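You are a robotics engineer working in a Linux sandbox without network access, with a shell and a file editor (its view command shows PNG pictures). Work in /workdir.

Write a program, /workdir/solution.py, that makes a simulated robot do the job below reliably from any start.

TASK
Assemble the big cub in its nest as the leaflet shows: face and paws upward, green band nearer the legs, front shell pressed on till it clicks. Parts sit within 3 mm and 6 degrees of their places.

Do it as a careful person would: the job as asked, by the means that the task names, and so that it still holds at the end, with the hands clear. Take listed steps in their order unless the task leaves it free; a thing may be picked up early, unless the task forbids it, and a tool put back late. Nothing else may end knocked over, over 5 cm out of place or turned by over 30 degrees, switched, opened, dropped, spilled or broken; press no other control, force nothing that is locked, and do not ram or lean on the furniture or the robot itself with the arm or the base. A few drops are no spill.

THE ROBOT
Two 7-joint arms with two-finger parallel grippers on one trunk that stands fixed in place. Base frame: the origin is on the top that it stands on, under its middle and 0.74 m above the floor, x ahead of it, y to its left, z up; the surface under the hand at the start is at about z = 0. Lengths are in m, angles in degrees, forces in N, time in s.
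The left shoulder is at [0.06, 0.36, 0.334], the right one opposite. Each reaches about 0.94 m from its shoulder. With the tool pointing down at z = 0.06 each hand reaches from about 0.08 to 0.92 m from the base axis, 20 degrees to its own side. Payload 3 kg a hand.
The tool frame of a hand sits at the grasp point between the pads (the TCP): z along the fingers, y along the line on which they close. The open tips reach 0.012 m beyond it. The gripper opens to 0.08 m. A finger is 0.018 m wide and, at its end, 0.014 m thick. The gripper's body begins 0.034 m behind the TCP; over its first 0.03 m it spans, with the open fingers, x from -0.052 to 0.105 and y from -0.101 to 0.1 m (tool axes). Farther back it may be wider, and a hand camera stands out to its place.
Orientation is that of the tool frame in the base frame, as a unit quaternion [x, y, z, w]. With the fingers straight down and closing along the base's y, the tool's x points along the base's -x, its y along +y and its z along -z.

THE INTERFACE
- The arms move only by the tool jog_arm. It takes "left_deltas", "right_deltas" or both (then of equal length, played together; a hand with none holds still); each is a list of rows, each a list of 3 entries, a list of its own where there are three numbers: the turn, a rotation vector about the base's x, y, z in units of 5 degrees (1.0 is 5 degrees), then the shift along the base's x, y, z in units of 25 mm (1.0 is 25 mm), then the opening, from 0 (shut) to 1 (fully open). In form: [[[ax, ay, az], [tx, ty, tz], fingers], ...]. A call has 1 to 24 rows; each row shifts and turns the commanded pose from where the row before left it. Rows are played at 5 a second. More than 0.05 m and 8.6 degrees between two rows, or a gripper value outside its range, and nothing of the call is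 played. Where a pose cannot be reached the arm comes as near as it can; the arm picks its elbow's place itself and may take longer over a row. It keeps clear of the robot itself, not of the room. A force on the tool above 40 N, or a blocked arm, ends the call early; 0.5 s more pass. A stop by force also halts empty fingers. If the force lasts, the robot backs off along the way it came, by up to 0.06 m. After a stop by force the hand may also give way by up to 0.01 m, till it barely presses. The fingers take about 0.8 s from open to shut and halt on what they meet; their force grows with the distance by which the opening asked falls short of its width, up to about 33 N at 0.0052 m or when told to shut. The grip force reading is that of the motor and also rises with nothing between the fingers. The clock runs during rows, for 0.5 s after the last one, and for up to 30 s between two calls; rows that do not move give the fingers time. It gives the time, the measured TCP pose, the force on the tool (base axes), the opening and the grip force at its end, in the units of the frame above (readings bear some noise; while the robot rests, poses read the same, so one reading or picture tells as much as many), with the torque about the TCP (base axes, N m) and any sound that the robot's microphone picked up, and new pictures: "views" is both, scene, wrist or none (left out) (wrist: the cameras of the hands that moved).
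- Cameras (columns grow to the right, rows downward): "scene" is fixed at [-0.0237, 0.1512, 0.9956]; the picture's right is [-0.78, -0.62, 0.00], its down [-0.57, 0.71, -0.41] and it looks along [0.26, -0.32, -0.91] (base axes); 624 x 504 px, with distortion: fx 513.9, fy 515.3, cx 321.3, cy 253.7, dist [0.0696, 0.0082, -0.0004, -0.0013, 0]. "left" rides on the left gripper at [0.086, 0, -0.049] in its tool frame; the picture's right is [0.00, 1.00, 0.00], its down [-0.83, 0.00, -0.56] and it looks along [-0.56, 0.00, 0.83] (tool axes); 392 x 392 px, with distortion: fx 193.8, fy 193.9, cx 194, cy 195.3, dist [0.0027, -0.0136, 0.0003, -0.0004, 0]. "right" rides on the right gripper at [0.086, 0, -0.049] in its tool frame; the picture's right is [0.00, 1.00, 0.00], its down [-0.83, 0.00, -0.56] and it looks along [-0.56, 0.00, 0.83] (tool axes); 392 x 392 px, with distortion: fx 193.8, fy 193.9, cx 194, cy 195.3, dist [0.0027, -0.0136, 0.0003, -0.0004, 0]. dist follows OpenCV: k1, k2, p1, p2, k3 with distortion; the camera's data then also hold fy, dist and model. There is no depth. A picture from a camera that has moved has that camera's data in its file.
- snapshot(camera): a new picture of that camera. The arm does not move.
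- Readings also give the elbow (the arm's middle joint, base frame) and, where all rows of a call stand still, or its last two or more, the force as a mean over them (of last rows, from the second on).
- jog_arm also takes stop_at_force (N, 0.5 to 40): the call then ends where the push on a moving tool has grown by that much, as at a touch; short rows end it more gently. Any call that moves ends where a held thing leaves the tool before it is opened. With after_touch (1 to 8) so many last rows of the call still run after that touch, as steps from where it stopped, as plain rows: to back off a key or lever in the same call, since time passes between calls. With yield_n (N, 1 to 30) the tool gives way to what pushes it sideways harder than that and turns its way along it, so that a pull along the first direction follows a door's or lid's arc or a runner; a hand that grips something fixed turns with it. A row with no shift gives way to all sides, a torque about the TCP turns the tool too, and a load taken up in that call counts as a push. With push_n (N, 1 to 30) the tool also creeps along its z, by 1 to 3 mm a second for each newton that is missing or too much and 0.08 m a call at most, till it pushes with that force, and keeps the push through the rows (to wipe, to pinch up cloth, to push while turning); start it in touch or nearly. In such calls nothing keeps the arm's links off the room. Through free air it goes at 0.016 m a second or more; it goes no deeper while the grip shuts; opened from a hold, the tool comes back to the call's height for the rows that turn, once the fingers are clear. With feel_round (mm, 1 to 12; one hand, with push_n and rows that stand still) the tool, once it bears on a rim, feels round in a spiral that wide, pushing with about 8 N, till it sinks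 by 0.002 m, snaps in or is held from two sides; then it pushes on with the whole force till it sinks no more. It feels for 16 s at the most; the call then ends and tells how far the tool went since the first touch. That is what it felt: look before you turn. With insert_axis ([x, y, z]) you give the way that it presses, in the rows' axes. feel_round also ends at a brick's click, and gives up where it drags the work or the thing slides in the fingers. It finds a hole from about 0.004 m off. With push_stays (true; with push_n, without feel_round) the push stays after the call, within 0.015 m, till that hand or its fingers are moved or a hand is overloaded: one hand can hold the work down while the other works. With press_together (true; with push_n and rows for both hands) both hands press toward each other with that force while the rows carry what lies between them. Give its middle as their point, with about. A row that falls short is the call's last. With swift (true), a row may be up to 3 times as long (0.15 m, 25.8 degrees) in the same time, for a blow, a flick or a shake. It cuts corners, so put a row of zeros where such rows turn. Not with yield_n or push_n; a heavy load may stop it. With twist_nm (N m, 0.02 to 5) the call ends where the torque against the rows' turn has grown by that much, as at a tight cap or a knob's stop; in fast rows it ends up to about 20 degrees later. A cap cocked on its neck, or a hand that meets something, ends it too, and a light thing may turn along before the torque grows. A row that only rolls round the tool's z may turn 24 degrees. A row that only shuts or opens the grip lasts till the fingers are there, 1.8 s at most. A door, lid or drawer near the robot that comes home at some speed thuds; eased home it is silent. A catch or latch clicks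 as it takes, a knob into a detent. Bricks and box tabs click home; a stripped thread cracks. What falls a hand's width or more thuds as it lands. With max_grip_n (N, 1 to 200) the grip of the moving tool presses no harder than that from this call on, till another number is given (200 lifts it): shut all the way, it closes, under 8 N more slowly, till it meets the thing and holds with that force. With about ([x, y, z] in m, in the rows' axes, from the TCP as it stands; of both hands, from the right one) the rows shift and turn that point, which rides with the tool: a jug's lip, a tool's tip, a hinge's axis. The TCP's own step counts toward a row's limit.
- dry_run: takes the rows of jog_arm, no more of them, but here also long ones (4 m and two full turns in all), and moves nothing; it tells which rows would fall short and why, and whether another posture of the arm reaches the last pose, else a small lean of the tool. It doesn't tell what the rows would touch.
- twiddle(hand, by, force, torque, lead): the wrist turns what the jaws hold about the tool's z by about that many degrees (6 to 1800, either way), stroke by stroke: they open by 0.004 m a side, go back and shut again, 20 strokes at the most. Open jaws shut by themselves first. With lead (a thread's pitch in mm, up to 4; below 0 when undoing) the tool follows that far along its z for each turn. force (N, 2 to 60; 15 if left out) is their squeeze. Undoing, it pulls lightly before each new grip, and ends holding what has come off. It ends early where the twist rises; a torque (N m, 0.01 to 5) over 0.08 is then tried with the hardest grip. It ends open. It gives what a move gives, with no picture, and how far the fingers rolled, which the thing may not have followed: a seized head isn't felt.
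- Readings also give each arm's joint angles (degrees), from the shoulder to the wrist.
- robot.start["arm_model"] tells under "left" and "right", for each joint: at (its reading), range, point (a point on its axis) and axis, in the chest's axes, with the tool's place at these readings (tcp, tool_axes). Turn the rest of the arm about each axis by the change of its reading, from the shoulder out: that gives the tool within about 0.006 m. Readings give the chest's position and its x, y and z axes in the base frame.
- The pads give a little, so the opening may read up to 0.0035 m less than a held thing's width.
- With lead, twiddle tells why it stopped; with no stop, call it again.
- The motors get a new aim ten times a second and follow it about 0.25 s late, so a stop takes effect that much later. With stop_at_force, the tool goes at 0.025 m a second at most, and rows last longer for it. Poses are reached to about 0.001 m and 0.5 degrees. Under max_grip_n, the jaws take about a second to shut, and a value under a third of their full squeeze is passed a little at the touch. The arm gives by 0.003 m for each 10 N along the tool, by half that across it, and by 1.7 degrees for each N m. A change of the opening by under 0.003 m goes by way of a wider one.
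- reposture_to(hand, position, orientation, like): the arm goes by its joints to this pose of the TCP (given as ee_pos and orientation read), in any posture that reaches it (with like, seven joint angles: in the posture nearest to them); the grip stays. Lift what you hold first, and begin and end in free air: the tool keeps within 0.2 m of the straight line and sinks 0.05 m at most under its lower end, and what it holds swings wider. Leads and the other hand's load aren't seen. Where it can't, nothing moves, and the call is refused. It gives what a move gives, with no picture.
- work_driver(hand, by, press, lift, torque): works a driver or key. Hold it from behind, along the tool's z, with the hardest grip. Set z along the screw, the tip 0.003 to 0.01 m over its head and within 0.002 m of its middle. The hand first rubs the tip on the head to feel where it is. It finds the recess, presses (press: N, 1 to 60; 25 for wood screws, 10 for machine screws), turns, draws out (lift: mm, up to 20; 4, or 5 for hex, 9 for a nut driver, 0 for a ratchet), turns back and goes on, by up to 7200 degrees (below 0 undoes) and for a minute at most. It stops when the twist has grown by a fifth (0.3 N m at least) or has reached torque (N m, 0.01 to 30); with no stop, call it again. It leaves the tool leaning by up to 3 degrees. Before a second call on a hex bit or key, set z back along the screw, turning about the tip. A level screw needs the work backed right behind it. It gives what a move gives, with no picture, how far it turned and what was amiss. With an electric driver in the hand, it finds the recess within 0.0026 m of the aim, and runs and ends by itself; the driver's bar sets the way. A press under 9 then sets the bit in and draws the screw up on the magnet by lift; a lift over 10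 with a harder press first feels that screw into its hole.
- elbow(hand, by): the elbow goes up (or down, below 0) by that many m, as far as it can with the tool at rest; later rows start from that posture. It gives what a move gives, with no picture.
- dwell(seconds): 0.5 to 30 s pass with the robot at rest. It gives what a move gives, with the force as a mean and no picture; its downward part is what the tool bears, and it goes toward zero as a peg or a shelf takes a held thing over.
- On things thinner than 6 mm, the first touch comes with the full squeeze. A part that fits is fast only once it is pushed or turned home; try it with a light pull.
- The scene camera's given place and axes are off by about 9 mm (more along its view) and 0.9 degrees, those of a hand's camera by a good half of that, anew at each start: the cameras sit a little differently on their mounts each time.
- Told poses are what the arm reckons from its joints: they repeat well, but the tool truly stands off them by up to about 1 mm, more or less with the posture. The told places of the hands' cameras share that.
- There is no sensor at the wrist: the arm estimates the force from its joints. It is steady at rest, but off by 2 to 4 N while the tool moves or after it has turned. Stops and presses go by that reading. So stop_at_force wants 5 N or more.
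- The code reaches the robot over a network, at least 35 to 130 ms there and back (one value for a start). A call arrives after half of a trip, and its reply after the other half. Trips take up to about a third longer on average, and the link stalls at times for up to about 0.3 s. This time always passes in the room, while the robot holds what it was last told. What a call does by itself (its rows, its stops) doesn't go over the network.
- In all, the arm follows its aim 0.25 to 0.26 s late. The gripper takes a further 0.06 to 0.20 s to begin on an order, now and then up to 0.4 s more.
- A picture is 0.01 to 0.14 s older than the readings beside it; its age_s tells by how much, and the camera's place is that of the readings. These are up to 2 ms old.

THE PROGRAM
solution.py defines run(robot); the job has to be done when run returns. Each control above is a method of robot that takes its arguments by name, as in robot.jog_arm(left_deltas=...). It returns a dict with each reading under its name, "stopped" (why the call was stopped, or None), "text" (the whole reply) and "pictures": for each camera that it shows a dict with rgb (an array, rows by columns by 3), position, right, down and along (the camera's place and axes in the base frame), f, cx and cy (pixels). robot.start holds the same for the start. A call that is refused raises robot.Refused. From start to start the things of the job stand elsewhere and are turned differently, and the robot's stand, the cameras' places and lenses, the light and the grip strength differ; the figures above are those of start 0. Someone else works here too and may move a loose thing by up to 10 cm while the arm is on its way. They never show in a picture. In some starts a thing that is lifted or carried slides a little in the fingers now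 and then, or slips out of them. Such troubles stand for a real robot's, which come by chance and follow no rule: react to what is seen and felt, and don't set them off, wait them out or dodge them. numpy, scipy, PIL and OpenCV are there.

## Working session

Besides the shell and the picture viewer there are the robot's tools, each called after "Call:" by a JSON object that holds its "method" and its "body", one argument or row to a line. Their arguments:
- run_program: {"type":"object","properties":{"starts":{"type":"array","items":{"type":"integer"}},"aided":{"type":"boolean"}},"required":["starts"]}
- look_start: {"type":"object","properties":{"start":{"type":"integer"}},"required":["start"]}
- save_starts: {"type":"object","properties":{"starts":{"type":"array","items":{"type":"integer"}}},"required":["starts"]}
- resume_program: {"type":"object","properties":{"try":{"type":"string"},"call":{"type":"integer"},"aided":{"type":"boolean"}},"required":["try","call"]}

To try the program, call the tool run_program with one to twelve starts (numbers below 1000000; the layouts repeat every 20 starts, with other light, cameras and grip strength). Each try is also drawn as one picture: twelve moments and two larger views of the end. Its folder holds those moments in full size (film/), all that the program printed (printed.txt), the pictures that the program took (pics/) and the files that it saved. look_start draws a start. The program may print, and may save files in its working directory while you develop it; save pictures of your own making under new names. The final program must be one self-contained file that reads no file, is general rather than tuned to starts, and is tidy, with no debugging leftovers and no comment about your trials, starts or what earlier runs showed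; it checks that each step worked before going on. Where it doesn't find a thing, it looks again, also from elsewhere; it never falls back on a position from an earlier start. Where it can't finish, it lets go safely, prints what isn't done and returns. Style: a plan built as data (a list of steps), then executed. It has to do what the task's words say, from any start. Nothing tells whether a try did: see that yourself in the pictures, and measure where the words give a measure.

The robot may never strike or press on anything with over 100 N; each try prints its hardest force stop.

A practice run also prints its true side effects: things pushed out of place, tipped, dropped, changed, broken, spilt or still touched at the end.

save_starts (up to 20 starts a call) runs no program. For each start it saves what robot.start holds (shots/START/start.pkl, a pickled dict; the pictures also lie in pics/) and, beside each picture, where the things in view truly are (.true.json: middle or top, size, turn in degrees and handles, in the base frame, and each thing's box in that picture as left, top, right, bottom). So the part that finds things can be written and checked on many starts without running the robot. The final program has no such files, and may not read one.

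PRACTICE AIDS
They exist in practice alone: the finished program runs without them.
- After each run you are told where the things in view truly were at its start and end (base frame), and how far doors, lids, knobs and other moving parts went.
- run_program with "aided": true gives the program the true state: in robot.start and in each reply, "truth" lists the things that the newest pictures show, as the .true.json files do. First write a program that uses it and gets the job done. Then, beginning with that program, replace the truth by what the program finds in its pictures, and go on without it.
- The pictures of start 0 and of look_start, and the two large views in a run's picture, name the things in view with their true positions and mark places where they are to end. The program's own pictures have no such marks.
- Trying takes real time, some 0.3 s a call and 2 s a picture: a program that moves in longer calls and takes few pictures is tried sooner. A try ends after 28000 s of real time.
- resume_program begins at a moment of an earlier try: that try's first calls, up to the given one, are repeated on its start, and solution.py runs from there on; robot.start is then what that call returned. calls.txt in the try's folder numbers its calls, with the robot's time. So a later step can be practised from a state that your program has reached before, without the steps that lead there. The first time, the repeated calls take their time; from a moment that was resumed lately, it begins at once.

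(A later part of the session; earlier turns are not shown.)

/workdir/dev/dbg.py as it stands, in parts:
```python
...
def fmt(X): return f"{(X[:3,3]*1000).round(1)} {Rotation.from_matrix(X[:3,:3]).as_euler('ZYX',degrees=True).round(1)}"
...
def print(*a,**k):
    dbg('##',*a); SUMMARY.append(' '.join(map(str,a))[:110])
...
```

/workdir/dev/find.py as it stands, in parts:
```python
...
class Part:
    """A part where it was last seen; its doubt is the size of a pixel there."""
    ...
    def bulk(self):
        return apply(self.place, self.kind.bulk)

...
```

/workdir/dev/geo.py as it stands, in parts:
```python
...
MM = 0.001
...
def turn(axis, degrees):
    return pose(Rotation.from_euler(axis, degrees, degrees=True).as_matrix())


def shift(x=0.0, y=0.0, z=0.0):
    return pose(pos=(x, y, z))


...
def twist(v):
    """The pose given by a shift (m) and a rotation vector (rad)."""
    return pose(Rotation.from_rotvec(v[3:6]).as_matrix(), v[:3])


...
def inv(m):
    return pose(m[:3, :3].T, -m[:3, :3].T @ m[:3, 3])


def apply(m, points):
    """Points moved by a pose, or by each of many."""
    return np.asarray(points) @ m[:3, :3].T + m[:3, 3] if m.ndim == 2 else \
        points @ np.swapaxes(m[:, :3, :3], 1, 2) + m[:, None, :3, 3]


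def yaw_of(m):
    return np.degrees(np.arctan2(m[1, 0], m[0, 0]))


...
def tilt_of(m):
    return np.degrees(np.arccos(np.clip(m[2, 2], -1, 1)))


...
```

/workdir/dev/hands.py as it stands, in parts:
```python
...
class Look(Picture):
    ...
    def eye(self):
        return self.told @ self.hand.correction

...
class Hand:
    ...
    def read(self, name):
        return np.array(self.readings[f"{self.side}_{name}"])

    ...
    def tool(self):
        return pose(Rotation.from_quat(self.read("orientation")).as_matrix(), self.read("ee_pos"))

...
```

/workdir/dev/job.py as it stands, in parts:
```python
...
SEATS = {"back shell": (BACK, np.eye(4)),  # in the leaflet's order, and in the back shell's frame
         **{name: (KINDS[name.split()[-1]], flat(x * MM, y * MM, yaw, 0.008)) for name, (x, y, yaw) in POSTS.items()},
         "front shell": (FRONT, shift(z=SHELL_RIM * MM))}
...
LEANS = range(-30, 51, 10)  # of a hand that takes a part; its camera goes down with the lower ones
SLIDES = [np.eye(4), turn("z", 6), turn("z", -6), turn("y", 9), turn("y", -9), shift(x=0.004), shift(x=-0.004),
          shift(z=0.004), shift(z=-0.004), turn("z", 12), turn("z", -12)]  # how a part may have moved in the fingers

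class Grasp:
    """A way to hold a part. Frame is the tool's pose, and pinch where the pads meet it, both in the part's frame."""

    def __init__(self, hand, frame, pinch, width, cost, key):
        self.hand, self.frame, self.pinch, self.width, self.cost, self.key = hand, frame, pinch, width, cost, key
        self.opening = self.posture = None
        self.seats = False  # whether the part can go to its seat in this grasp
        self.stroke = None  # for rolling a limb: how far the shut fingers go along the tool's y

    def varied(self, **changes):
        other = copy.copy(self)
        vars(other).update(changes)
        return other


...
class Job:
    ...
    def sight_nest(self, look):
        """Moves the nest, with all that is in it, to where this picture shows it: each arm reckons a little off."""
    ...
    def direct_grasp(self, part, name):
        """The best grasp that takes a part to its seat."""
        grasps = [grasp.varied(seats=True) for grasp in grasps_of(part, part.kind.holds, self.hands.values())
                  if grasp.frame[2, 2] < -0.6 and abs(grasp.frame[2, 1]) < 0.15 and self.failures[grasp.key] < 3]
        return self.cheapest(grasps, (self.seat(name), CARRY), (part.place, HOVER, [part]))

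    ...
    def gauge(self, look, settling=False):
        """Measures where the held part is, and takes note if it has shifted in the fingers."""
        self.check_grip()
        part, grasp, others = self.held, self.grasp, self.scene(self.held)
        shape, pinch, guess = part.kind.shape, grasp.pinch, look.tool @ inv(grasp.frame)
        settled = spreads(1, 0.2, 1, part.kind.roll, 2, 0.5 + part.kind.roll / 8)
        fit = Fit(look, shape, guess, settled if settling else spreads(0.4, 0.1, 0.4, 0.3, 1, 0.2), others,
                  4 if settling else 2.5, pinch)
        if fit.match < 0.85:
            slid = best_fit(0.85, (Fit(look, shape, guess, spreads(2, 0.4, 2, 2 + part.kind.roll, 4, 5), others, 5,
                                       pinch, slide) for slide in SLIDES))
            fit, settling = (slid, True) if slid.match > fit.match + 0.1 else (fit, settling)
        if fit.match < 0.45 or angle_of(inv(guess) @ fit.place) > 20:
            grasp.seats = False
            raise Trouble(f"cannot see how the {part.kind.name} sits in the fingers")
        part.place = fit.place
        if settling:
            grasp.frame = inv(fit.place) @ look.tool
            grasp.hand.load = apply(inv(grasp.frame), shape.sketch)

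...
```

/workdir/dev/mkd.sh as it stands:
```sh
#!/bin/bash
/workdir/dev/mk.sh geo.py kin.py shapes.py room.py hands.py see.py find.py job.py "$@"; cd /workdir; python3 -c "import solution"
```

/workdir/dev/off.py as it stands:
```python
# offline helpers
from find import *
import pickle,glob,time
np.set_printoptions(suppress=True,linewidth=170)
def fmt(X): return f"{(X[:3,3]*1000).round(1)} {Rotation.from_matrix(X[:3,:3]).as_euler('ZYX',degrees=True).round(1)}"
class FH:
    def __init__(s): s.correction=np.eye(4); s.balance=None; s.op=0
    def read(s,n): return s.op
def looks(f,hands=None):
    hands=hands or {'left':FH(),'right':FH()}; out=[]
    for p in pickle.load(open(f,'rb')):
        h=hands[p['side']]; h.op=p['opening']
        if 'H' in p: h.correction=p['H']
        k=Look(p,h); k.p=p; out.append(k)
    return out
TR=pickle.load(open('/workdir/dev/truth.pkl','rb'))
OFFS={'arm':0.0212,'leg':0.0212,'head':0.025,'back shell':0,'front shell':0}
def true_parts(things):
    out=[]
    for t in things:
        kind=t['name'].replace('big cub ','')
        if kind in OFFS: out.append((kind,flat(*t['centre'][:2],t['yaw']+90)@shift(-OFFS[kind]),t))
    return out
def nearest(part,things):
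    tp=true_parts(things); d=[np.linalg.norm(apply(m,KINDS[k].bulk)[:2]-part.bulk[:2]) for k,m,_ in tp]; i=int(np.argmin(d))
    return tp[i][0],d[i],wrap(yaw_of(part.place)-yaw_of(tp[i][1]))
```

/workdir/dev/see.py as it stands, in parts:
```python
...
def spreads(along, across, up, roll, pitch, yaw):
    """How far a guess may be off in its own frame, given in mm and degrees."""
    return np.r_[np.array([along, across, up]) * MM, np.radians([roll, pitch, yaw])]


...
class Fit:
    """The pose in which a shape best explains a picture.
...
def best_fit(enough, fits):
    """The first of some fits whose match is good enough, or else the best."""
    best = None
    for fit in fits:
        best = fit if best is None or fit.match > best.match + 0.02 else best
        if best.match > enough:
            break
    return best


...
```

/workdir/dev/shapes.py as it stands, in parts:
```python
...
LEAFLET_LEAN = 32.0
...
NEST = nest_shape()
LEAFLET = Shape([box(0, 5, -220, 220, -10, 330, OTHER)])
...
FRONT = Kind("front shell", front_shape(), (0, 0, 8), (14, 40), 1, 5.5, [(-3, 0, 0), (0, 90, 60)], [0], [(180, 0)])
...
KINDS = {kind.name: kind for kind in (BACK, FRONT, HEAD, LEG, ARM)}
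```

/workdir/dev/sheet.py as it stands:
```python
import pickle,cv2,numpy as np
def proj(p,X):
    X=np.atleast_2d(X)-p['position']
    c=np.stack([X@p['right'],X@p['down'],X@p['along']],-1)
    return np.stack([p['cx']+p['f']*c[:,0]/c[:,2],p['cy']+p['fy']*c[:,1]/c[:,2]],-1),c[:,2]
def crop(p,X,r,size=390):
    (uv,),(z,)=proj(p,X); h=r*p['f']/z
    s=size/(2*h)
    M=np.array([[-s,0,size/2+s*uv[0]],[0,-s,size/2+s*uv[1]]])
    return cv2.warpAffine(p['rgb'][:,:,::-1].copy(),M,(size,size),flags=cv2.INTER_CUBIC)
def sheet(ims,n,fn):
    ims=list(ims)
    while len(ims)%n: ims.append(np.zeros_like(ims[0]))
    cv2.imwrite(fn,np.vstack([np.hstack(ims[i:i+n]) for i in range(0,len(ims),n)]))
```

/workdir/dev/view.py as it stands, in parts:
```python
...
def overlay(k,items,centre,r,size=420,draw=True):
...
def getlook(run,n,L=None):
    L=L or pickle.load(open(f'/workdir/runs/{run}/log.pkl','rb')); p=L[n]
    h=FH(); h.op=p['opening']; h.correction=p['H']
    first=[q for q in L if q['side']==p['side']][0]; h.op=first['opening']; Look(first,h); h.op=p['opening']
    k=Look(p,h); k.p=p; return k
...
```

```bash
cd /workdir/dev; grep -n "roll\|notice\|TILTED\|bear" ../runs/023_start1/out.txt | tail -22 | sed 's/  */ /g' | cut -c1-200; echo; grep "roll\|notice\|TILTED\|bear" ../runs/023_start7/out.txt | tail -42 | sed 's/  */ /g' | cut -c1-200; grep REFUSED ../runs/023_start1/out.txt
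```

```text
120: 177.4 c105 jog r bear_down [ 362.4 -188.8 32.6] [ 9.6 0.1 -0.2] F [-0.6 -2.2 0.8] op 0.0 
121: 178.6 c106 jog r bear_down [ 362.2 -188.6 31.7] [ 9.6 0. -0.2] F [-1.2 -1.1 2.3] op 0.0 
122: 179.8 c107 jog r bear_down [ 362.3 -188.6 31.6] [ 9.6 0. -0.1] F [-1.1 -1.2 4.3] op 0.0 
123: 183.2 c108 jog r roll [ 357.9 -153.5 31.1] [ 9.6 -0.3 -0.1] F [2.7 0.1 5.5] op 0.0 
124: 184.9 c109 jog r roll [ 356.3 -154.7 64.4] [ 9.6 0. -0.2] F [-1.5 -2.4 0.1] op 0.0 
125: 186.5 c110 jog r roll [ 356.2 -154.8 64.2] [ 9.6 0. -0.2] F [-1.2 -2.4 -0.2] op 0.0501 
126: 186.5 c111 look 17 exp/roll right
127: 186.5 c111 notice 17 [('leg', '[ 340.8 -165.1 -0. ] [10.8 0. 0. ]', 0.8), ('arm', '[ 270.1 -237.1 -0. ] [65.9 0. 0. ]', 0.5)] missing []
137: 199.5 c119 notice 18 [('leg', '[ 211.9 -176.7 0. ] [124.5 0. 0. ]', 0.7), ('leg', '[ 338.5 -165.9 0. ] [10.8 0. 0. ]', 0.5), ('arm', '[ 243.3 -291.4 0. ] [61.3 0. 0. ]', 1.2)] missing []
138: 203.3 c120 jog l roll [ 274.5 -206.3 49.7] [-114. 0.1 -0.1] F [-0.6 2.7 -1.1] op 0.0 
139: 205.3 c121 jog l roll [ 274.7 -206. 33.6] [-114. 0.1 -0.1] F [ 0.4 -1. -0.4] op 0.0 
140: 206.5 c122 jog l bear_down [ 274.5 -205.8 30.6] [-114. 0.1 -0.1] F [ 1.3 -2.2 0.3] op 0.0 
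141: 207.7 c123 jog l bear_down [ 274.6 -205.9 29.6] [-114. 0.1 -0.1] F [ 0.9 -2.3 0.1] op 0.0 
142: 208.9 c124 jog l bear_down [ 274.4 -205.8 28.6] [-114. 0.1 -0.1] F [ 1.1 -1.7 -0.1] op 0.0 
143: 210.2 c125 jog l bear_down [ 274.5 -205.8 27.5] [-114. 0.1 -0.1] F [ 0.9 -2. 0.3] op 0.0 
144: 211.4 c126 jog l bear_down [ 274.5 -205.9 26.7] [-114. 0.1 -0.1] F [ 1.2 -2.8 0.1] op 0.0 
145: 212.6 c127 jog l bear_down [ 274.4 -205.9 25.3] [-114. 0.1 -0.1] F [ 1.5 -2.4 1.1] op 0.0 
146: 213.8 c128 jog l bear_down [ 274.5 -206. 24.5] [-114. 0.1 -0.1] F [ 1.7 -1.5 0.4] op 0.0 
147: 215.4 c129 jog l roll [ 274.5 -206.2 59.6] [-114. 0.1 -0.1] F [ 0.8 -2.7 -0.2] op 0.0 
148: 216.8 c130 jog l roll [ 274.6 -206.2 59.6] [-114. 0.1 -0.1] F [ 0.7 -2.9 -0.3] op 0.0495 
149: 216.8 c131 look 19 exp/roll left
150: 216.8 c131 notice 19 [('leg', '[ 212.3 -176.5 0. ] [124.8 0. 0. ]', 0.7), ('leg', '[ 338.6 -165.8 0. ] [10.8 0. 0. ]', 0.5), ('arm', '[ 243.6 -291.1 0. ] [61.4 0. 0. ]', 1.2)] missing []

 198.5 c113 jog l roll [202.9 22.4 49.8] [145.6 0.1 0.2] F [-0.3 -2.4 2.8] op 0.0 
 200.6 c114 jog l roll [202.7 22.1 33.7] [145.6 0.1 0.2] F [ 1.2 0. -0.9] op 0.0 
 201.8 c115 jog l bear_down [202.6 22.2 30.8] [145.6 0.1 0.2] F [ 1. 0.4 -1.3] op 0.0 
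 203.1 c116 jog l bear_down [202.9 22.1 30.1] [145.6 0.1 0.3] F [0.5 1.4 0.4] op 0.0 
 204.4 c117 jog l bear_down [202.9 22.1 30.1] [145.6 0.1 0.3] F [0.6 1.5 1.3] op 0.0 
 205.6 c118 jog l bear_down [202.9 22.1 30. ] [145.6 0.1 0.3] F [0.2 2.2 4.1] op 0.0 
 209.1 c119 jog l roll [185.1 -6.5 29.3] [145.7 0.1 0.1] F [4.9 2.1 6.1] op 0.0 
 210.7 c120 jog l roll [183.2 -5.5 61.2] [145.6 0.1 0.2] F [ 0.7 0. -3.4] op 0.0 
 212.2 c121 jog l roll [183.2 -5.6 61.1] [145.6 0.1 0.2] F [ 0.6 0.1 -3.2] op 0.0499 
 212.2 c122 look 19 exp/roll left
 212.2 c122 TILTED big cub arm [0.196, -0.005, 0.008] -121.0 111
 212.2 c122 notice 19 [('leg', '[209.6 -96.1 -0. ] [3.6 0. 0. ]', 0.4), ('arm', '[219.1 -8.4 12.1] [ 148.9 0. -111. ]', 0.8)] missing []
 212.2 c122 ## arm -110: saw -111 true 111; no roll
 219.8 c126 TILTED big cub arm [0.196, -0.005, 0.008] -121.0 111
 219.8 c126 notice 20 [('arm', '[ 248.6 -173.6 -0. ] [-163. 0. 0.]', 0.7)] missing []
 222.9 c127 jog l roll [ 217.5 -174.3 49.5] [-163. 0. -0.2] F [-1.2 0. -1.9] op 0.0 
 225.0 c128 jog l roll [ 217.5 -174.6 33.3] [-163. 0. -0.2] F [-0.2 0.9 0.3] op 0.0 
 226.3 c129 jog l bear_down [ 217.6 -174.3 30.5] [-163. 0. -0.2] F [-0.6 0.6 0.5] op 0.0 
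 227.5 c130 jog l bear_down [ 217.5 -174.4 30.3] [-163. 0. -0.2] F [-0.8 0.6 3. ] op 0.0 
 228.8 c131 jog l bear_down [ 217.6 -174.4 30.2] [-163. 0. -0.1] F [-0.9 1.9 5.9] op 0.0 
 232.2 c132 jog l roll [ 227.3 -206.2 29.3] [-163. 0. -0.2] F [1. 4.8 6.5] op 0.0 
 233.8 c133 jog l roll [ 226.8 -207. 62.9] [-163. -0. 0.] F [ 2.7 -0.1 -2. ] op 0.0 
 235.5 c134 jog l roll [ 226.7 -207. 62.6] [-163. 0. -0.1] F [ 3. 0.3 -1.6] op 0.0497 
 235.5 c135 look 21 exp/roll left
 235.5 c135 TILTED big cub arm [0.196, -0.005, 0.008] -121.0 111
 235.5 c135 TILTED big cub arm [0.233, -0.196, 0.008] -72.0 111
 235.5 c135 notice 21 [('arm', '[ 251.2 -181.4 12.1] [-161.7 0. -111. ]', 0.8)] missing []
 241.9 c139 TILTED big cub arm [0.196, -0.005, 0.008] -121.0 111
 241.9 c139 TILTED big cub arm [0.233, -0.196, 0.008] -72.0 111
 241.9 c139 notice 22 [('arm', '[ 251.4 -181.3 12.1] [-161.8 0. -111. ]', 0.8)] missing []
 247.7 c140 jog l roll [ 227.8 -206.4 49.9] [-162.1 -0.1 -0. ] F [ 2.3 -0.6 0.9] op 0.0 
 249.8 c141 jog l roll [ 228.1 -206.2 33.8] [-162.1 -0.1 -0.1] F [-0.5 0.4 0.6] op 0.0 
 251.0 c142 jog l bear_down [ 228.1 -206.4 30.3] [-162.1 -0.1 -0. ] F [-0.1 1. 1.5] op 0.0 
 252.2 c143 jog l bear_down [ 228.1 -206.3 30.3] [-162.1 -0.1 -0.1] F [-0.2 1.1 1.4] op 0.0 
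 253.5 c144 jog l bear_down [ 227.9 -206.3 29.3] [-162.1 -0.1 -0.1] F [-0.2 1.8 3.5] op 0.0 
 254.7 c145 jog l bear_down [ 227.9 -206.4 29.2] [-162.1 -0.1 -0.1] F [-0.8 2.8 6.1] op 0.0 
 258.2 c146 jog l roll [ 217.3 -174.6 29.8] [-162.1 -0.1 0.1] F [-2. 4.1 8.3] op 0.0 
 259.8 c147 jog l roll [ 217.4 -174.5 61.1] [-162.1 -0.1 -0. ] F [-2.7 3.6 -1. ] op 0.0 
 261.3 c148 jog l roll [ 217.3 -174.3 61.9] [-162.1 -0.1 -0. ] F [-2.5 3.1 -0.6] op 0.0497 
 261.3 c149 look 23 exp/roll left
 261.3 c149 TILTED big cub arm [0.196, -0.005, 0.008] -121.0 111
 261.3 c149 notice 23 [('arm', '[ 248.4 -172.7 0. ] [-161. 0. 0.]', 0.7)] missing []
 129.2 c79 REFUSED left [70, 26, 4, 129, -5, 25, -152] [85, 16, -1, 147, 1, 17, -148] [0, -57, 0, 140, 0, 97, 0]
```

```bash
cd /workdir/dev; cat > t15.py <<'E'
# gauge against synthetic slides
from view import *
from job import *
import job
rng=np.random.default_rng(1)
class H: pass
res=collections.defaultdict(list)
for run in sys.argv[1:]:
    L=pickle.load(open(f'../runs/{run}/log.pkl','rb'))
    for n,p in enumerate(L):
        if not(p['held'] and 'deliver' in p['tag'] or 'line_up' in p['tag']) or L[n-1]['tag']!='fit/fetch' and L[n-2]['tag']!='fit/fetch': continue
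        k=getlook(run,n,L); kind=KINDS[p['held'][0]]; frame=L[n+1]['held'][1] if L[n+1]['held'] else p['held'][1]
        j=Job.__new__(Job); j.nest,j.leaflet=p['nest'],p['leaflet']; j.loose=[Part(KINDS[a],m) for a,m in p['loose']]
        j.fitted={a:Part(SEATS[a][0],m) for a,m in p['fitted'].items()}; j.check_grip=lambda:None
        j.sight_nest(k) if False else None
        pinch=shift(kind.holds[0][0]*MM,0,kind.bulk[2]); true=k.tool@inv(frame)
        for t in range(3):
            v=rng.normal(0,1,6)*[0.002,0,0.002,0.03,0.06,0.08]*(t>0)
            f=pinch@twist(v)@inv(pinch)@frame
            j.held=Part(kind,k.tool@inv(f)); j.grasp=Grasp(H(),f,pinch,0,0,None); j.grasp.seats=True
            try: j.gauge(k); e=inv(true)@j.held.place; r=(np.linalg.norm(e[:2,3])*1000,e[2,3]*1000,yaw_of(e),tilt_of(e))
            except Trouble: r=(np.nan,)*4
            res[kind.name,t>0].append(r)
            if not(r[0]<1.2 and abs(r[2])<2.5 and r[3]<4): print(run,n,kind.name,np.r_[v[:3]*1000,np.degrees(v[3:])].round(1),'->',np.round(r,1),flush=True)
for k,v in res.items(): v=np.array(v); print(k,len(v),'refused',np.isnan(v[:,0]).sum(),'median',np.nanmedian(np.abs(v),0).round(1),'p90',np.nanpercentile(np.abs(v),90,0).round(1))
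E
(python3 t15.py 022_start4 > /tmp/a.txt 2>&1 &) ; time python3 t15.py 022_start8; sleep 5; cat /tmp/a.txt
```

```text
022_start8 13 back shell [-1.5 -0.  -1.   1.   0.1 -1.3] -> [0.5 0.2 5.8 0.2]
022_start8 14 back shell [-5.4 -0.  -0.3 -0.7  0.7  1. ] -> [ 0.1 -0.  -3.4  0.4]
022_start8 14 back shell [ 4.2 -0.  -0.8  3.5  2.2  3. ] -> [ 0.6 -1.  -4.   1.5]
022_start8 23 leg [ 0.5  0.  -3.3  0.4  4.2 -1.4] -> [ 1.1 -0.2  0.9  4. ]
022_start8 31 leg [-0.3  0.  -2.9  0.6 -2.2  4. ] -> [ 2.6  1.3 -0.1  2.1]
022_start8 38 arm [ 3.  -0.  -4.9  1.1  8.8 -4.6] -> [ 1.5  0.2 -0.7  9.8]
022_start8 55 arm [-3.3  0.  -1.1 -2.   2.2  6. ] -> [ 3.8 -2.9 -3.7  3.1]
022_start8 71 front shell [-0.6 -0.  -1.3 -0.9 -4.3  2.4] -> [2.3 0.6 0.4 1.9]
022_start8 71 front shell [-2.3 -0.   0.7  0.7 -1.4 -9.3] -> [1.9 0.4 0.5 1.7]
022_start8 72 front shell [ 0.2 -0.   0.4 -2.8  6.2 -2.8] -> [ 1.8  0.5 -0.1  1.4]
022_start8 72 front shell [-3.1  0.  -0.7  0.6 -1.2 -0.3] -> [ 1.7  0.5 -0.1  1.2]
('back shell', False) 2 refused 0 median [0.2 0.  0.  0.1] p90 [0.2 0.  0.1 0.1]
('back shell', True) 4 refused 0 median [0.4 0.3 3.7 0.4] p90 [0.5 0.8 5.3 1.2]
('leg', False) 4 refused 0 median [0.1 0.1 0.  0.1] p90 [0.1 0.1 0.  0.1]
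('leg', True) 8 refused 0 median [0.6 0.4 0.1 1.4] p90 [1.6 0.8 1.5 3. ]
('arm', False) 4 refused 0 median [0.1 0.1 0.1 0.2] p90 [0.1 0.2 0.1 0.3]
('arm', True) 8 refused 0 median [0.4 0.3 0.2 0.5] p90 [2.2 1.3 1.6 5.1]
('head', False) 2 refused 0 median [0.1 0.1 0.  0.2] p90 [0.2 0.2 0.  0.2]
('head', True) 4 refused 0 median [0.3 0.4 0.3 0.4] p90 [0.6 0.5 0.4 1.1]
('front shell', False) 2 refused 0 median [0.8 0.1 0.  0.7] p90 [0.8 0.2 0.  0.7]
('front shell', True) 4 refused 0 median [1.8 0.5 0.2 1.5] p90 [2.2 0.6 0.4 1.8]
022_start4 42 arm [ 0.1  0.  -1.4  0.8 -3.6  3.1] -> [ 0.6  0.8 -0.   4. ]
022_start4 42 arm [ 3.  -0.  -4.9  1.1  8.8 -4.6] -> [ 9.1  8.1  2.2 15.3]
022_start4 73 front shell [-0.6 -0.  -1.3 -0.9 -4.3  2.4] -> [ 2.1  0.5 -0.1  1.6]
022_start4 73 front shell [-2.3 -0.   0.7  0.7 -1.4 -9.3] -> [2.  0.5 0.  1.5]
022_start4 74 front shell [ 0.2 -0.   0.4 -2.8  6.2 -2.8] -> [1.5 0.6 0.3 0.6]
022_start4 74 front shell [-3.1  0.  -0.7  0.6 -1.2 -0.3] -> [1.5 0.6 0.3 0.6]
('back shell', False) 2 refused 0 median [0.  0.  0.1 0.1] p90 [0.1 0.  0.1 0.1]
('back shell', True) 4 refused 0 median [0.3 0.1 0.9 0.1] p90 [0.5 0.1 1.3 0.1]
('leg', False) 4 refused 0 median [0.  0.  0.  0.2] p90 [0.1 0.1 0.  0.6]
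('leg', True) 8 refused 0 median [0.5 0.4 0.  0.8] p90 [0.7 0.6 0.1 1.1]
('arm', False) 4 refused 0 median [0.1 0.1 0.  0.3] p90 [0.4 0.6 0.1 2.9]
('arm', True) 8 refused 0 median [0.6 0.6 0.1 2.2] p90 [3.5 3.  1.1 7.4]
('head', False) 2 refused 0 median [0.1 0.  0.  0.1] p90 [0.1 0.1 0.1 0.1]
('head', True) 4 refused 0 median [0.3 0.2 0.1 0.3] p90 [0.3 0.3 0.2 0.6]
('front shell', False) 2 refused 0 median [0.7 0.2 0.  0.5] p90 [0.7 0.2 0.  0.7]
('front shell', True) 4 refused 0 median [1.7 0.6 0.2 1.1] p90 [2.  0.6 0.3 1.6]
real	1m49.609s
user	1m27.262s
sys	0m21.412s
```

```bash
cd /workdir/dev; cat > t16.py <<'E'
from view import *
from job import *
from sheet import sheet
ims=[]
for run,n in (('022_start8',70),('022_start8',71),('022_start4',73)):
    k=getlook(run,n); p=k.p; g=k.tool@inv(p['held'][1]); others=[(NEST,p['nest']),(LEAFLET,p['leaflet']@turn('y',LEAFLET_LEAN))]+[(SEATS[a][0].shape,m) for a,m in p['fitted'].items()]
    f=Fit(k,FRONT.shape,g,spreads(2,.4,2,3,4,5),others,5,shift(-0.003,0,0.008)); f0=Fit(k,FRONT.shape,g,spreads(.01,.01,.01,.01,.01,.01),others,2)
    print(run,n,fmt(inv(g)@f.place),f.match,f0.match,[t for t in p['truth'] if 'front' in t['name']][0]['centre'],fmt(g))
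    ims+=[overlay(k,[(FRONT.shape,m)],apply(g,(0,0,.008)),0.035) for m in (g,f.place)]
sheet(ims[::2]+ims[1::2],3,'/tmp/v.png')
E
python3 t16.py
```

```text
022_start8 70 [0.  0.1 0.2] [-0.2  0.1 -0.1] 0.9343283582089552 0.723404255319149 [0.357, 0.163, 0.044] [356.7 163.5  34.9] [-19.7   0.4  -0.2]
022_start8 71 [-2.2  0.2  0.6] [0.5 1.7 0.4] 0.9224872231686541 0.8742463393626185 [0.291, -0.019, 0.065] [292.  -18.5  56.9] [-1.3 -0.1 -0.2]
022_start4 73 [-2.1  0.1  0.5] [-0.2  1.6  0.1] 0.9430008382229673 0.8569016462642465 [0.239, 0.03, 0.065] [238.3  29.4  56.6] [-0.3  0.3  0.1]
```

View /tmp/v.png

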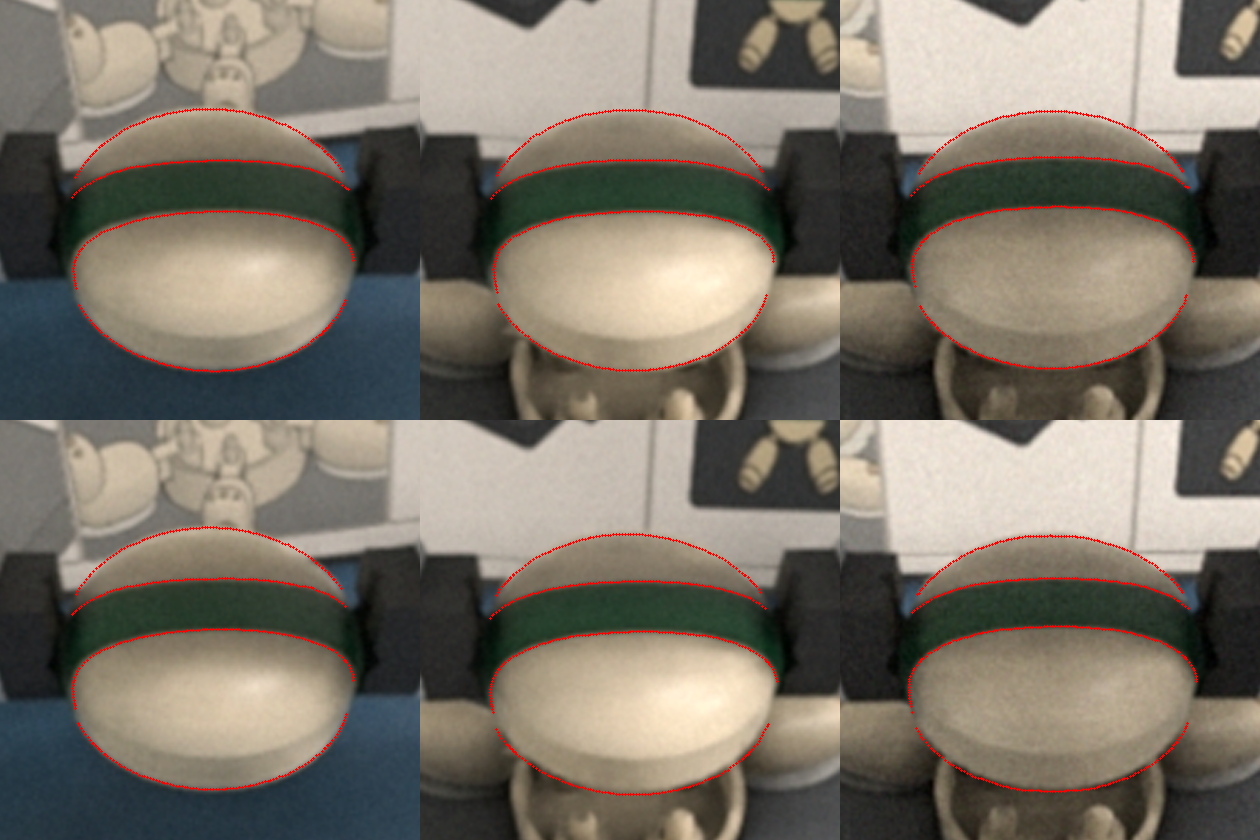

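```bash
cd /workdir/dev; cat > ed.py <<'E'
def sub(f,a,b,n=1):
    s=open(f).read(); assert s.count(a)>=1,(f,a); assert n!=1 or s.count(a)==1,(f,a,s.count(a)); open(f,'w').write(s.replace(a,b))
def cut(f,a,b,new):
    s=open(f).read(); assert s.count(a)==1,(f,a,s.count(a)); i=s.index(a); j=s.index(b,i); open(f,'w').write(s[:i]+new+s[j:])
E
python3 - <<'E'
from ed import *
cut('job.py','SLIDES = [','\n\nclass Grasp','''# How a part may have moved in the fingers, likeliest first: by how much, and where the search for it begins.
SLIDES = [*((spreads(0.7, 0.3, 0.7, 2, 1, 6), turn("z", yaw)) for yaw in (0, 6, -6)),
          *((spreads(2, 0.4, 2, 5, 4, 5), nudge) for nudge in (
              np.eye(4), turn("y", 9), turn("y", -9), turn("z", 10), turn("z", -10), shift(x=0.004), shift(x=-0.004),
              shift(z=0.004), shift(z=-0.004)))]
''')
cut('job.py','            slid = best_fit(0.85,','            fit, settling =','''            slid = best_fit(0.8, (Fit(look, shape, guess, spread, others, 5, pinch, nudge) for spread, nudge in SLIDES))
''')
sub('see.py','best.match + 0.02','best.match + 0.04')
sub('job.py','self.failures[grasp.key] < 3\n        reach','self.failures[grasp.key] < 2\n        reach')
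sub('job.py','abs(grasp.frame[2, 1]) < 0.15 and self.failures[grasp.key] < 3]','abs(grasp.frame[2, 1]) < 0.15 and self.failures[grasp.key] < 2]')
E
./mkd.sh dbg.py
```

```text
(no output)
```

Call:
{"method": "run_program", "body": {
  "starts": [0,5,7,1,3,6],
  "aided": true
}}

```text
start 0: the program ran to its end; ended at 595 s after 364 calls; force stops 0; side effects: none; picture: runs/024_start0/film.png
truly, at the start (base frame, m): back shell middle [0.269, 0.138, 0.014], turned -148.0 degrees; big cub arm middle [0.404, 0.064, 0.009], turned -106.0 degrees; big cub arm middle [0.122, -0.251, 0.009], turned 173.0 degrees; big cub leg middle [0.342, -0.203, 0.014], turned 7.0 degrees; big cub leg middle [0.364, -0.286, 0.014], turned 27.0 degrees; big cub head middle [0.211, -0.186, 0.018], turned 117.0 degrees; front shell middle [0.391, 0.147, 0.009], turned -118.0 degrees; big cub leaflet middle [0.554, -0.072, 0.133], turned -88.0 degrees; top plate middle [0.345, -0.495, 0.007], turned -87.0 degrees; trial mould leaflet middle [0.539, -0.72, 0.133], turned -90.0 degrees; cavity insert middle [0.255, -0.487, 0.011], turned -96.0 degrees; cavity insert middle [0.255, -0.555, 0.011], turned -82.0 degrees
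truly, at the end (base frame, m): back shell middle [0.29, -0.02, 0.024], turned -90.0 degrees; big cub arm middle [0.307, 0.014, 0.027], turned -20.0 degrees; big cub arm middle [0.306, -0.053, 0.027], turned -161.0 degrees; big cub leg middle [0.256, 0.0, 0.032], turned 60.0 degrees; big cub leg middle [0.256, -0.04, 0.032], turned 120.0 degrees; big cub head middle [0.336, -0.02, 0.036], turned -90.0 degrees; front shell middle [0.29, -0.02, 0.039], turned -90.0 degrees
set aside arm 0 | the left arm left its route: stopped (left hand): the held thing left the tool; the commanded pose is now the  | the right leg is turned by -7.5 degrees | the right arm is turned by 10.9 degrees | the head is turned by 7.7 degrees | the cub is assembled | yaws -0 -0 0 -1 -1 0 0 cpu 188

start 5: the program ran to its end; ended at 601 s after 363 calls; force stops 0; side effects: none; picture: runs/024_start5/film.png
truly, at the start (base frame, m): back shell middle [0.125, 0.179, 0.014], turned -89.0 degrees; big cub arm middle [0.087, -0.032, 0.009], turned 15.0 degrees; big cub leg middle [0.335, -0.112, 0.014], turned -135.0 degrees; big cub leg middle [0.376, -0.179, 0.014], turned -129.0 degrees; big cub head middle [0.201, 0.375, 0.018], turned 63.0 degrees; front shell middle [0.331, 0.187, 0.009], turned -96.0 degrees; big cub leaflet middle [0.507, 0.123, 0.133], turned -96.0 degrees; trial mould leaflet middle [0.489, -0.67, 0.133], turned -90.0 degrees
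truly, at the end (base frame, m): back shell middle [0.241, 0.03, 0.024], turned -90.0 degrees; big cub arm middle [0.256, 0.064, 0.027], turned -19.0 degrees; big cub arm middle [0.257, -0.003, 0.027], turned -160.0 degrees; big cub leg middle [0.206, 0.01, 0.032], turned 119.0 degrees; big cub leg middle [0.206, 0.051, 0.032], turned 59.0 degrees; big cub head middle [0.286, 0.031, 0.036], turned -90.0 degrees; front shell middle [0.241, 0.03, 0.039], turned -90.0 degrees
cannot see how the arm sits in the fingers | set aside arm 0 | set aside arm 2 | set aside head 1 | the cub is assembled | yaws 0 -1 -1 2 -0 1 0 cpu 176

start 7: the program ran to its end; ended at 610 s after 332 calls; force stops 0; side effects: none; picture: runs/024_start7/film.png
truly, at the start (base frame, m): back shell middle [0.259, 0.25, 0.014], turned 68.0 degrees; big cub arm middle [0.205, 0.009, 0.009], turned 56.0 degrees; big cub leg middle [0.232, -0.097, 0.014], turned -79.0 degrees; big cub leg middle [0.39, -0.187, 0.014], turned 130.0 degrees; big cub head middle [0.241, 0.348, 0.018], turned 150.0 degrees; front shell middle [0.4, 0.273, 0.009], turned -98.0 degrees; big cub leaflet middle [0.55, -0.031, 0.133], turned -95.0 degrees; top plate middle [0.345, -0.395, 0.007], turned -87.0 degrees
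truly, at the end (base frame, m): back shell middle [0.291, 0.08, 0.024], turned -90.0 degrees; big cub arm middle [0.306, 0.047, 0.027], turned -161.0 degrees; big cub arm middle [0.307, 0.114, 0.027], turned -20.0 degrees; big cub leg middle [0.256, 0.061, 0.032], turned 119.0 degrees; big cub leg middle [0.256, 0.101, 0.032], turned 60.0 degrees; big cub head middle [0.336, 0.08, 0.036], turned -90.0 degrees; front shell middle [0.291, 0.08, 0.039], turned -90.0 degrees
set aside head 0 | cannot see how the head sits in the fingers | set aside head 0 | the cub is assembled | yaws -0 -0 -1 0 -2 -0 0 cpu 199

start 1: the program ran to its end; ended at 454 s after 269 calls; force stops 0; side effects: none; picture: runs/024_start1/film.png
truly, at the start (base frame, m): back shell middle [0.257, 0.204, 0.014], turned -46.0 degrees; big cub arm middle [0.277, -0.219, 0.009], turned -24.0 degrees; big cub arm middle [0.115, -0.084, 0.009], turned 39.0 degrees; big cub leg middle [0.199, -0.157, 0.014], turned 41.0 degrees; big cub leg middle [0.361, -0.16, 0.014], turned -87.0 degrees; big cub head middle [0.25, 0.318, 0.018], turned 89.0 degrees; front shell middle [0.362, 0.121, 0.009], turned -99.0 degrees; big cub leaflet middle [0.519, 0.067, 0.133], turned -89.0 degrees; top plate middle [0.295, -0.445, 0.007], turned -87.0 degrees
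truly, at the end (base frame, m): back shell middle [0.24, 0.031, 0.024], turned -89.0 degrees; big cub arm middle [0.257, 0.064, 0.027], turned -20.0 degrees; big cub arm middle [0.257, -0.003, 0.027], turned -160.0 degrees; big cub leg middle [0.206, 0.01, 0.032], turned 119.0 degrees; big cub leg middle [0.206, 0.05, 0.032], turned 60.0 degrees; big cub head middle [0.285, 0.031, 0.036], turned -89.0 degrees; front shell middle [0.24, 0.031, 0.039], turned -90.0 degrees
the cub is assembled | yaws 1 -0 -1 0 -0 0 0 cpu 143

start 3: the program ran to its end; ended at 495 s after 301 calls; force stops 0; side effects: none; picture: runs/024_start3/film.png
truly, at the start (base frame, m): back shell middle [0.149, 0.113, 0.014], turned -91.0 degrees; big cub arm middle [0.271, -0.173, 0.009], turned 112.0 degrees; big cub arm middle [0.19, -0.062, 0.009], turned -103.0 degrees; big cub leg middle [0.342, -0.176, 0.014], turned 130.0 degrees; big cub leg middle [0.39, -0.301, 0.014], turned 134.0 degrees; big cub head middle [0.311, 0.31, 0.018], turned 167.0 degrees; front shell middle [0.365, 0.205, 0.009], turned -95.0 degrees; big cub leaflet middle [0.556, -0.021, 0.133], turned -101.0 degrees; top plate middle [0.345, -0.445, 0.007], turned -87.0 degrees
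truly, at the end (base frame, m): back shell middle [0.291, 0.03, 0.024], turned -89.0 degrees; big cub arm middle [0.307, 0.063, 0.027], turned -21.0 degrees; big cub arm middle [0.308, -0.002, 0.027], turned -157.0 degrees; big cub leg middle [0.255, 0.05, 0.032], turned 61.0 degrees; big cub leg middle [0.257, 0.009, 0.032], turned 122.0 degrees; big cub head middle [0.336, 0.03, 0.036], turned -89.0 degrees; front shell middle [0.291, 0.03, 0.039], turned -89.0 degrees
the robot refused reposture_to: it found no way there; nothing moved | the right leg is turned by -3.9 degrees | the head is turned by 4.4 degrees | the cub is assembled | yaws 0 0 -2 2 1 1 0 cpu 142

start 6: the program ran to its end; ended at 491 s after 299 calls; force stops 0; side effects: none; picture: runs/024_start6/film.png
truly, at the start (base frame, m): back shell middle [0.22, 0.196, 0.014], turned -104.0 degrees; big cub arm middle [0.265, -0.2, 0.009], turned 63.0 degrees; big cub arm middle [0.093, 0.162, 0.009], turned -34.0 degrees; big cub leg middle [0.167, -0.136, 0.014], turned -47.0 degrees; big cub leg middle [0.422, -0.199, 0.014], turned 76.0 degrees; big cub head middle [0.351, 0.338, 0.018], turned -83.0 degrees; front shell middle [0.332, 0.187, 0.009], turned -105.0 degrees; big cub leaflet middle [0.512, 0.069, 0.133], turned -98.0 degrees
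truly, at the end (base frame, m): back shell middle [0.24, 0.031, 0.024], turned -89.0 degrees; big cub arm middle [0.256, 0.064, 0.027], turned -20.0 degrees; big cub arm middle [0.257, -0.003, 0.027], turned -160.0 degrees; big cub leg middle [0.205, 0.05, 0.032], turned 60.0 degrees; big cub leg middle [0.206, 0.01, 0.032], turned 121.0 degrees; big cub head middle [0.285, 0.031, 0.036], turned -89.0 degrees; front shell middle [0.24, 0.031, 0.039], turned -89.0 degrees
set aside leg 0 | the robot refused reposture_to: it found no way there; nothing moved | the left arm left its route: it took another posture | the cub is assembled | yaws 1 -0 1 0 -0 1 1 cpu 148
```

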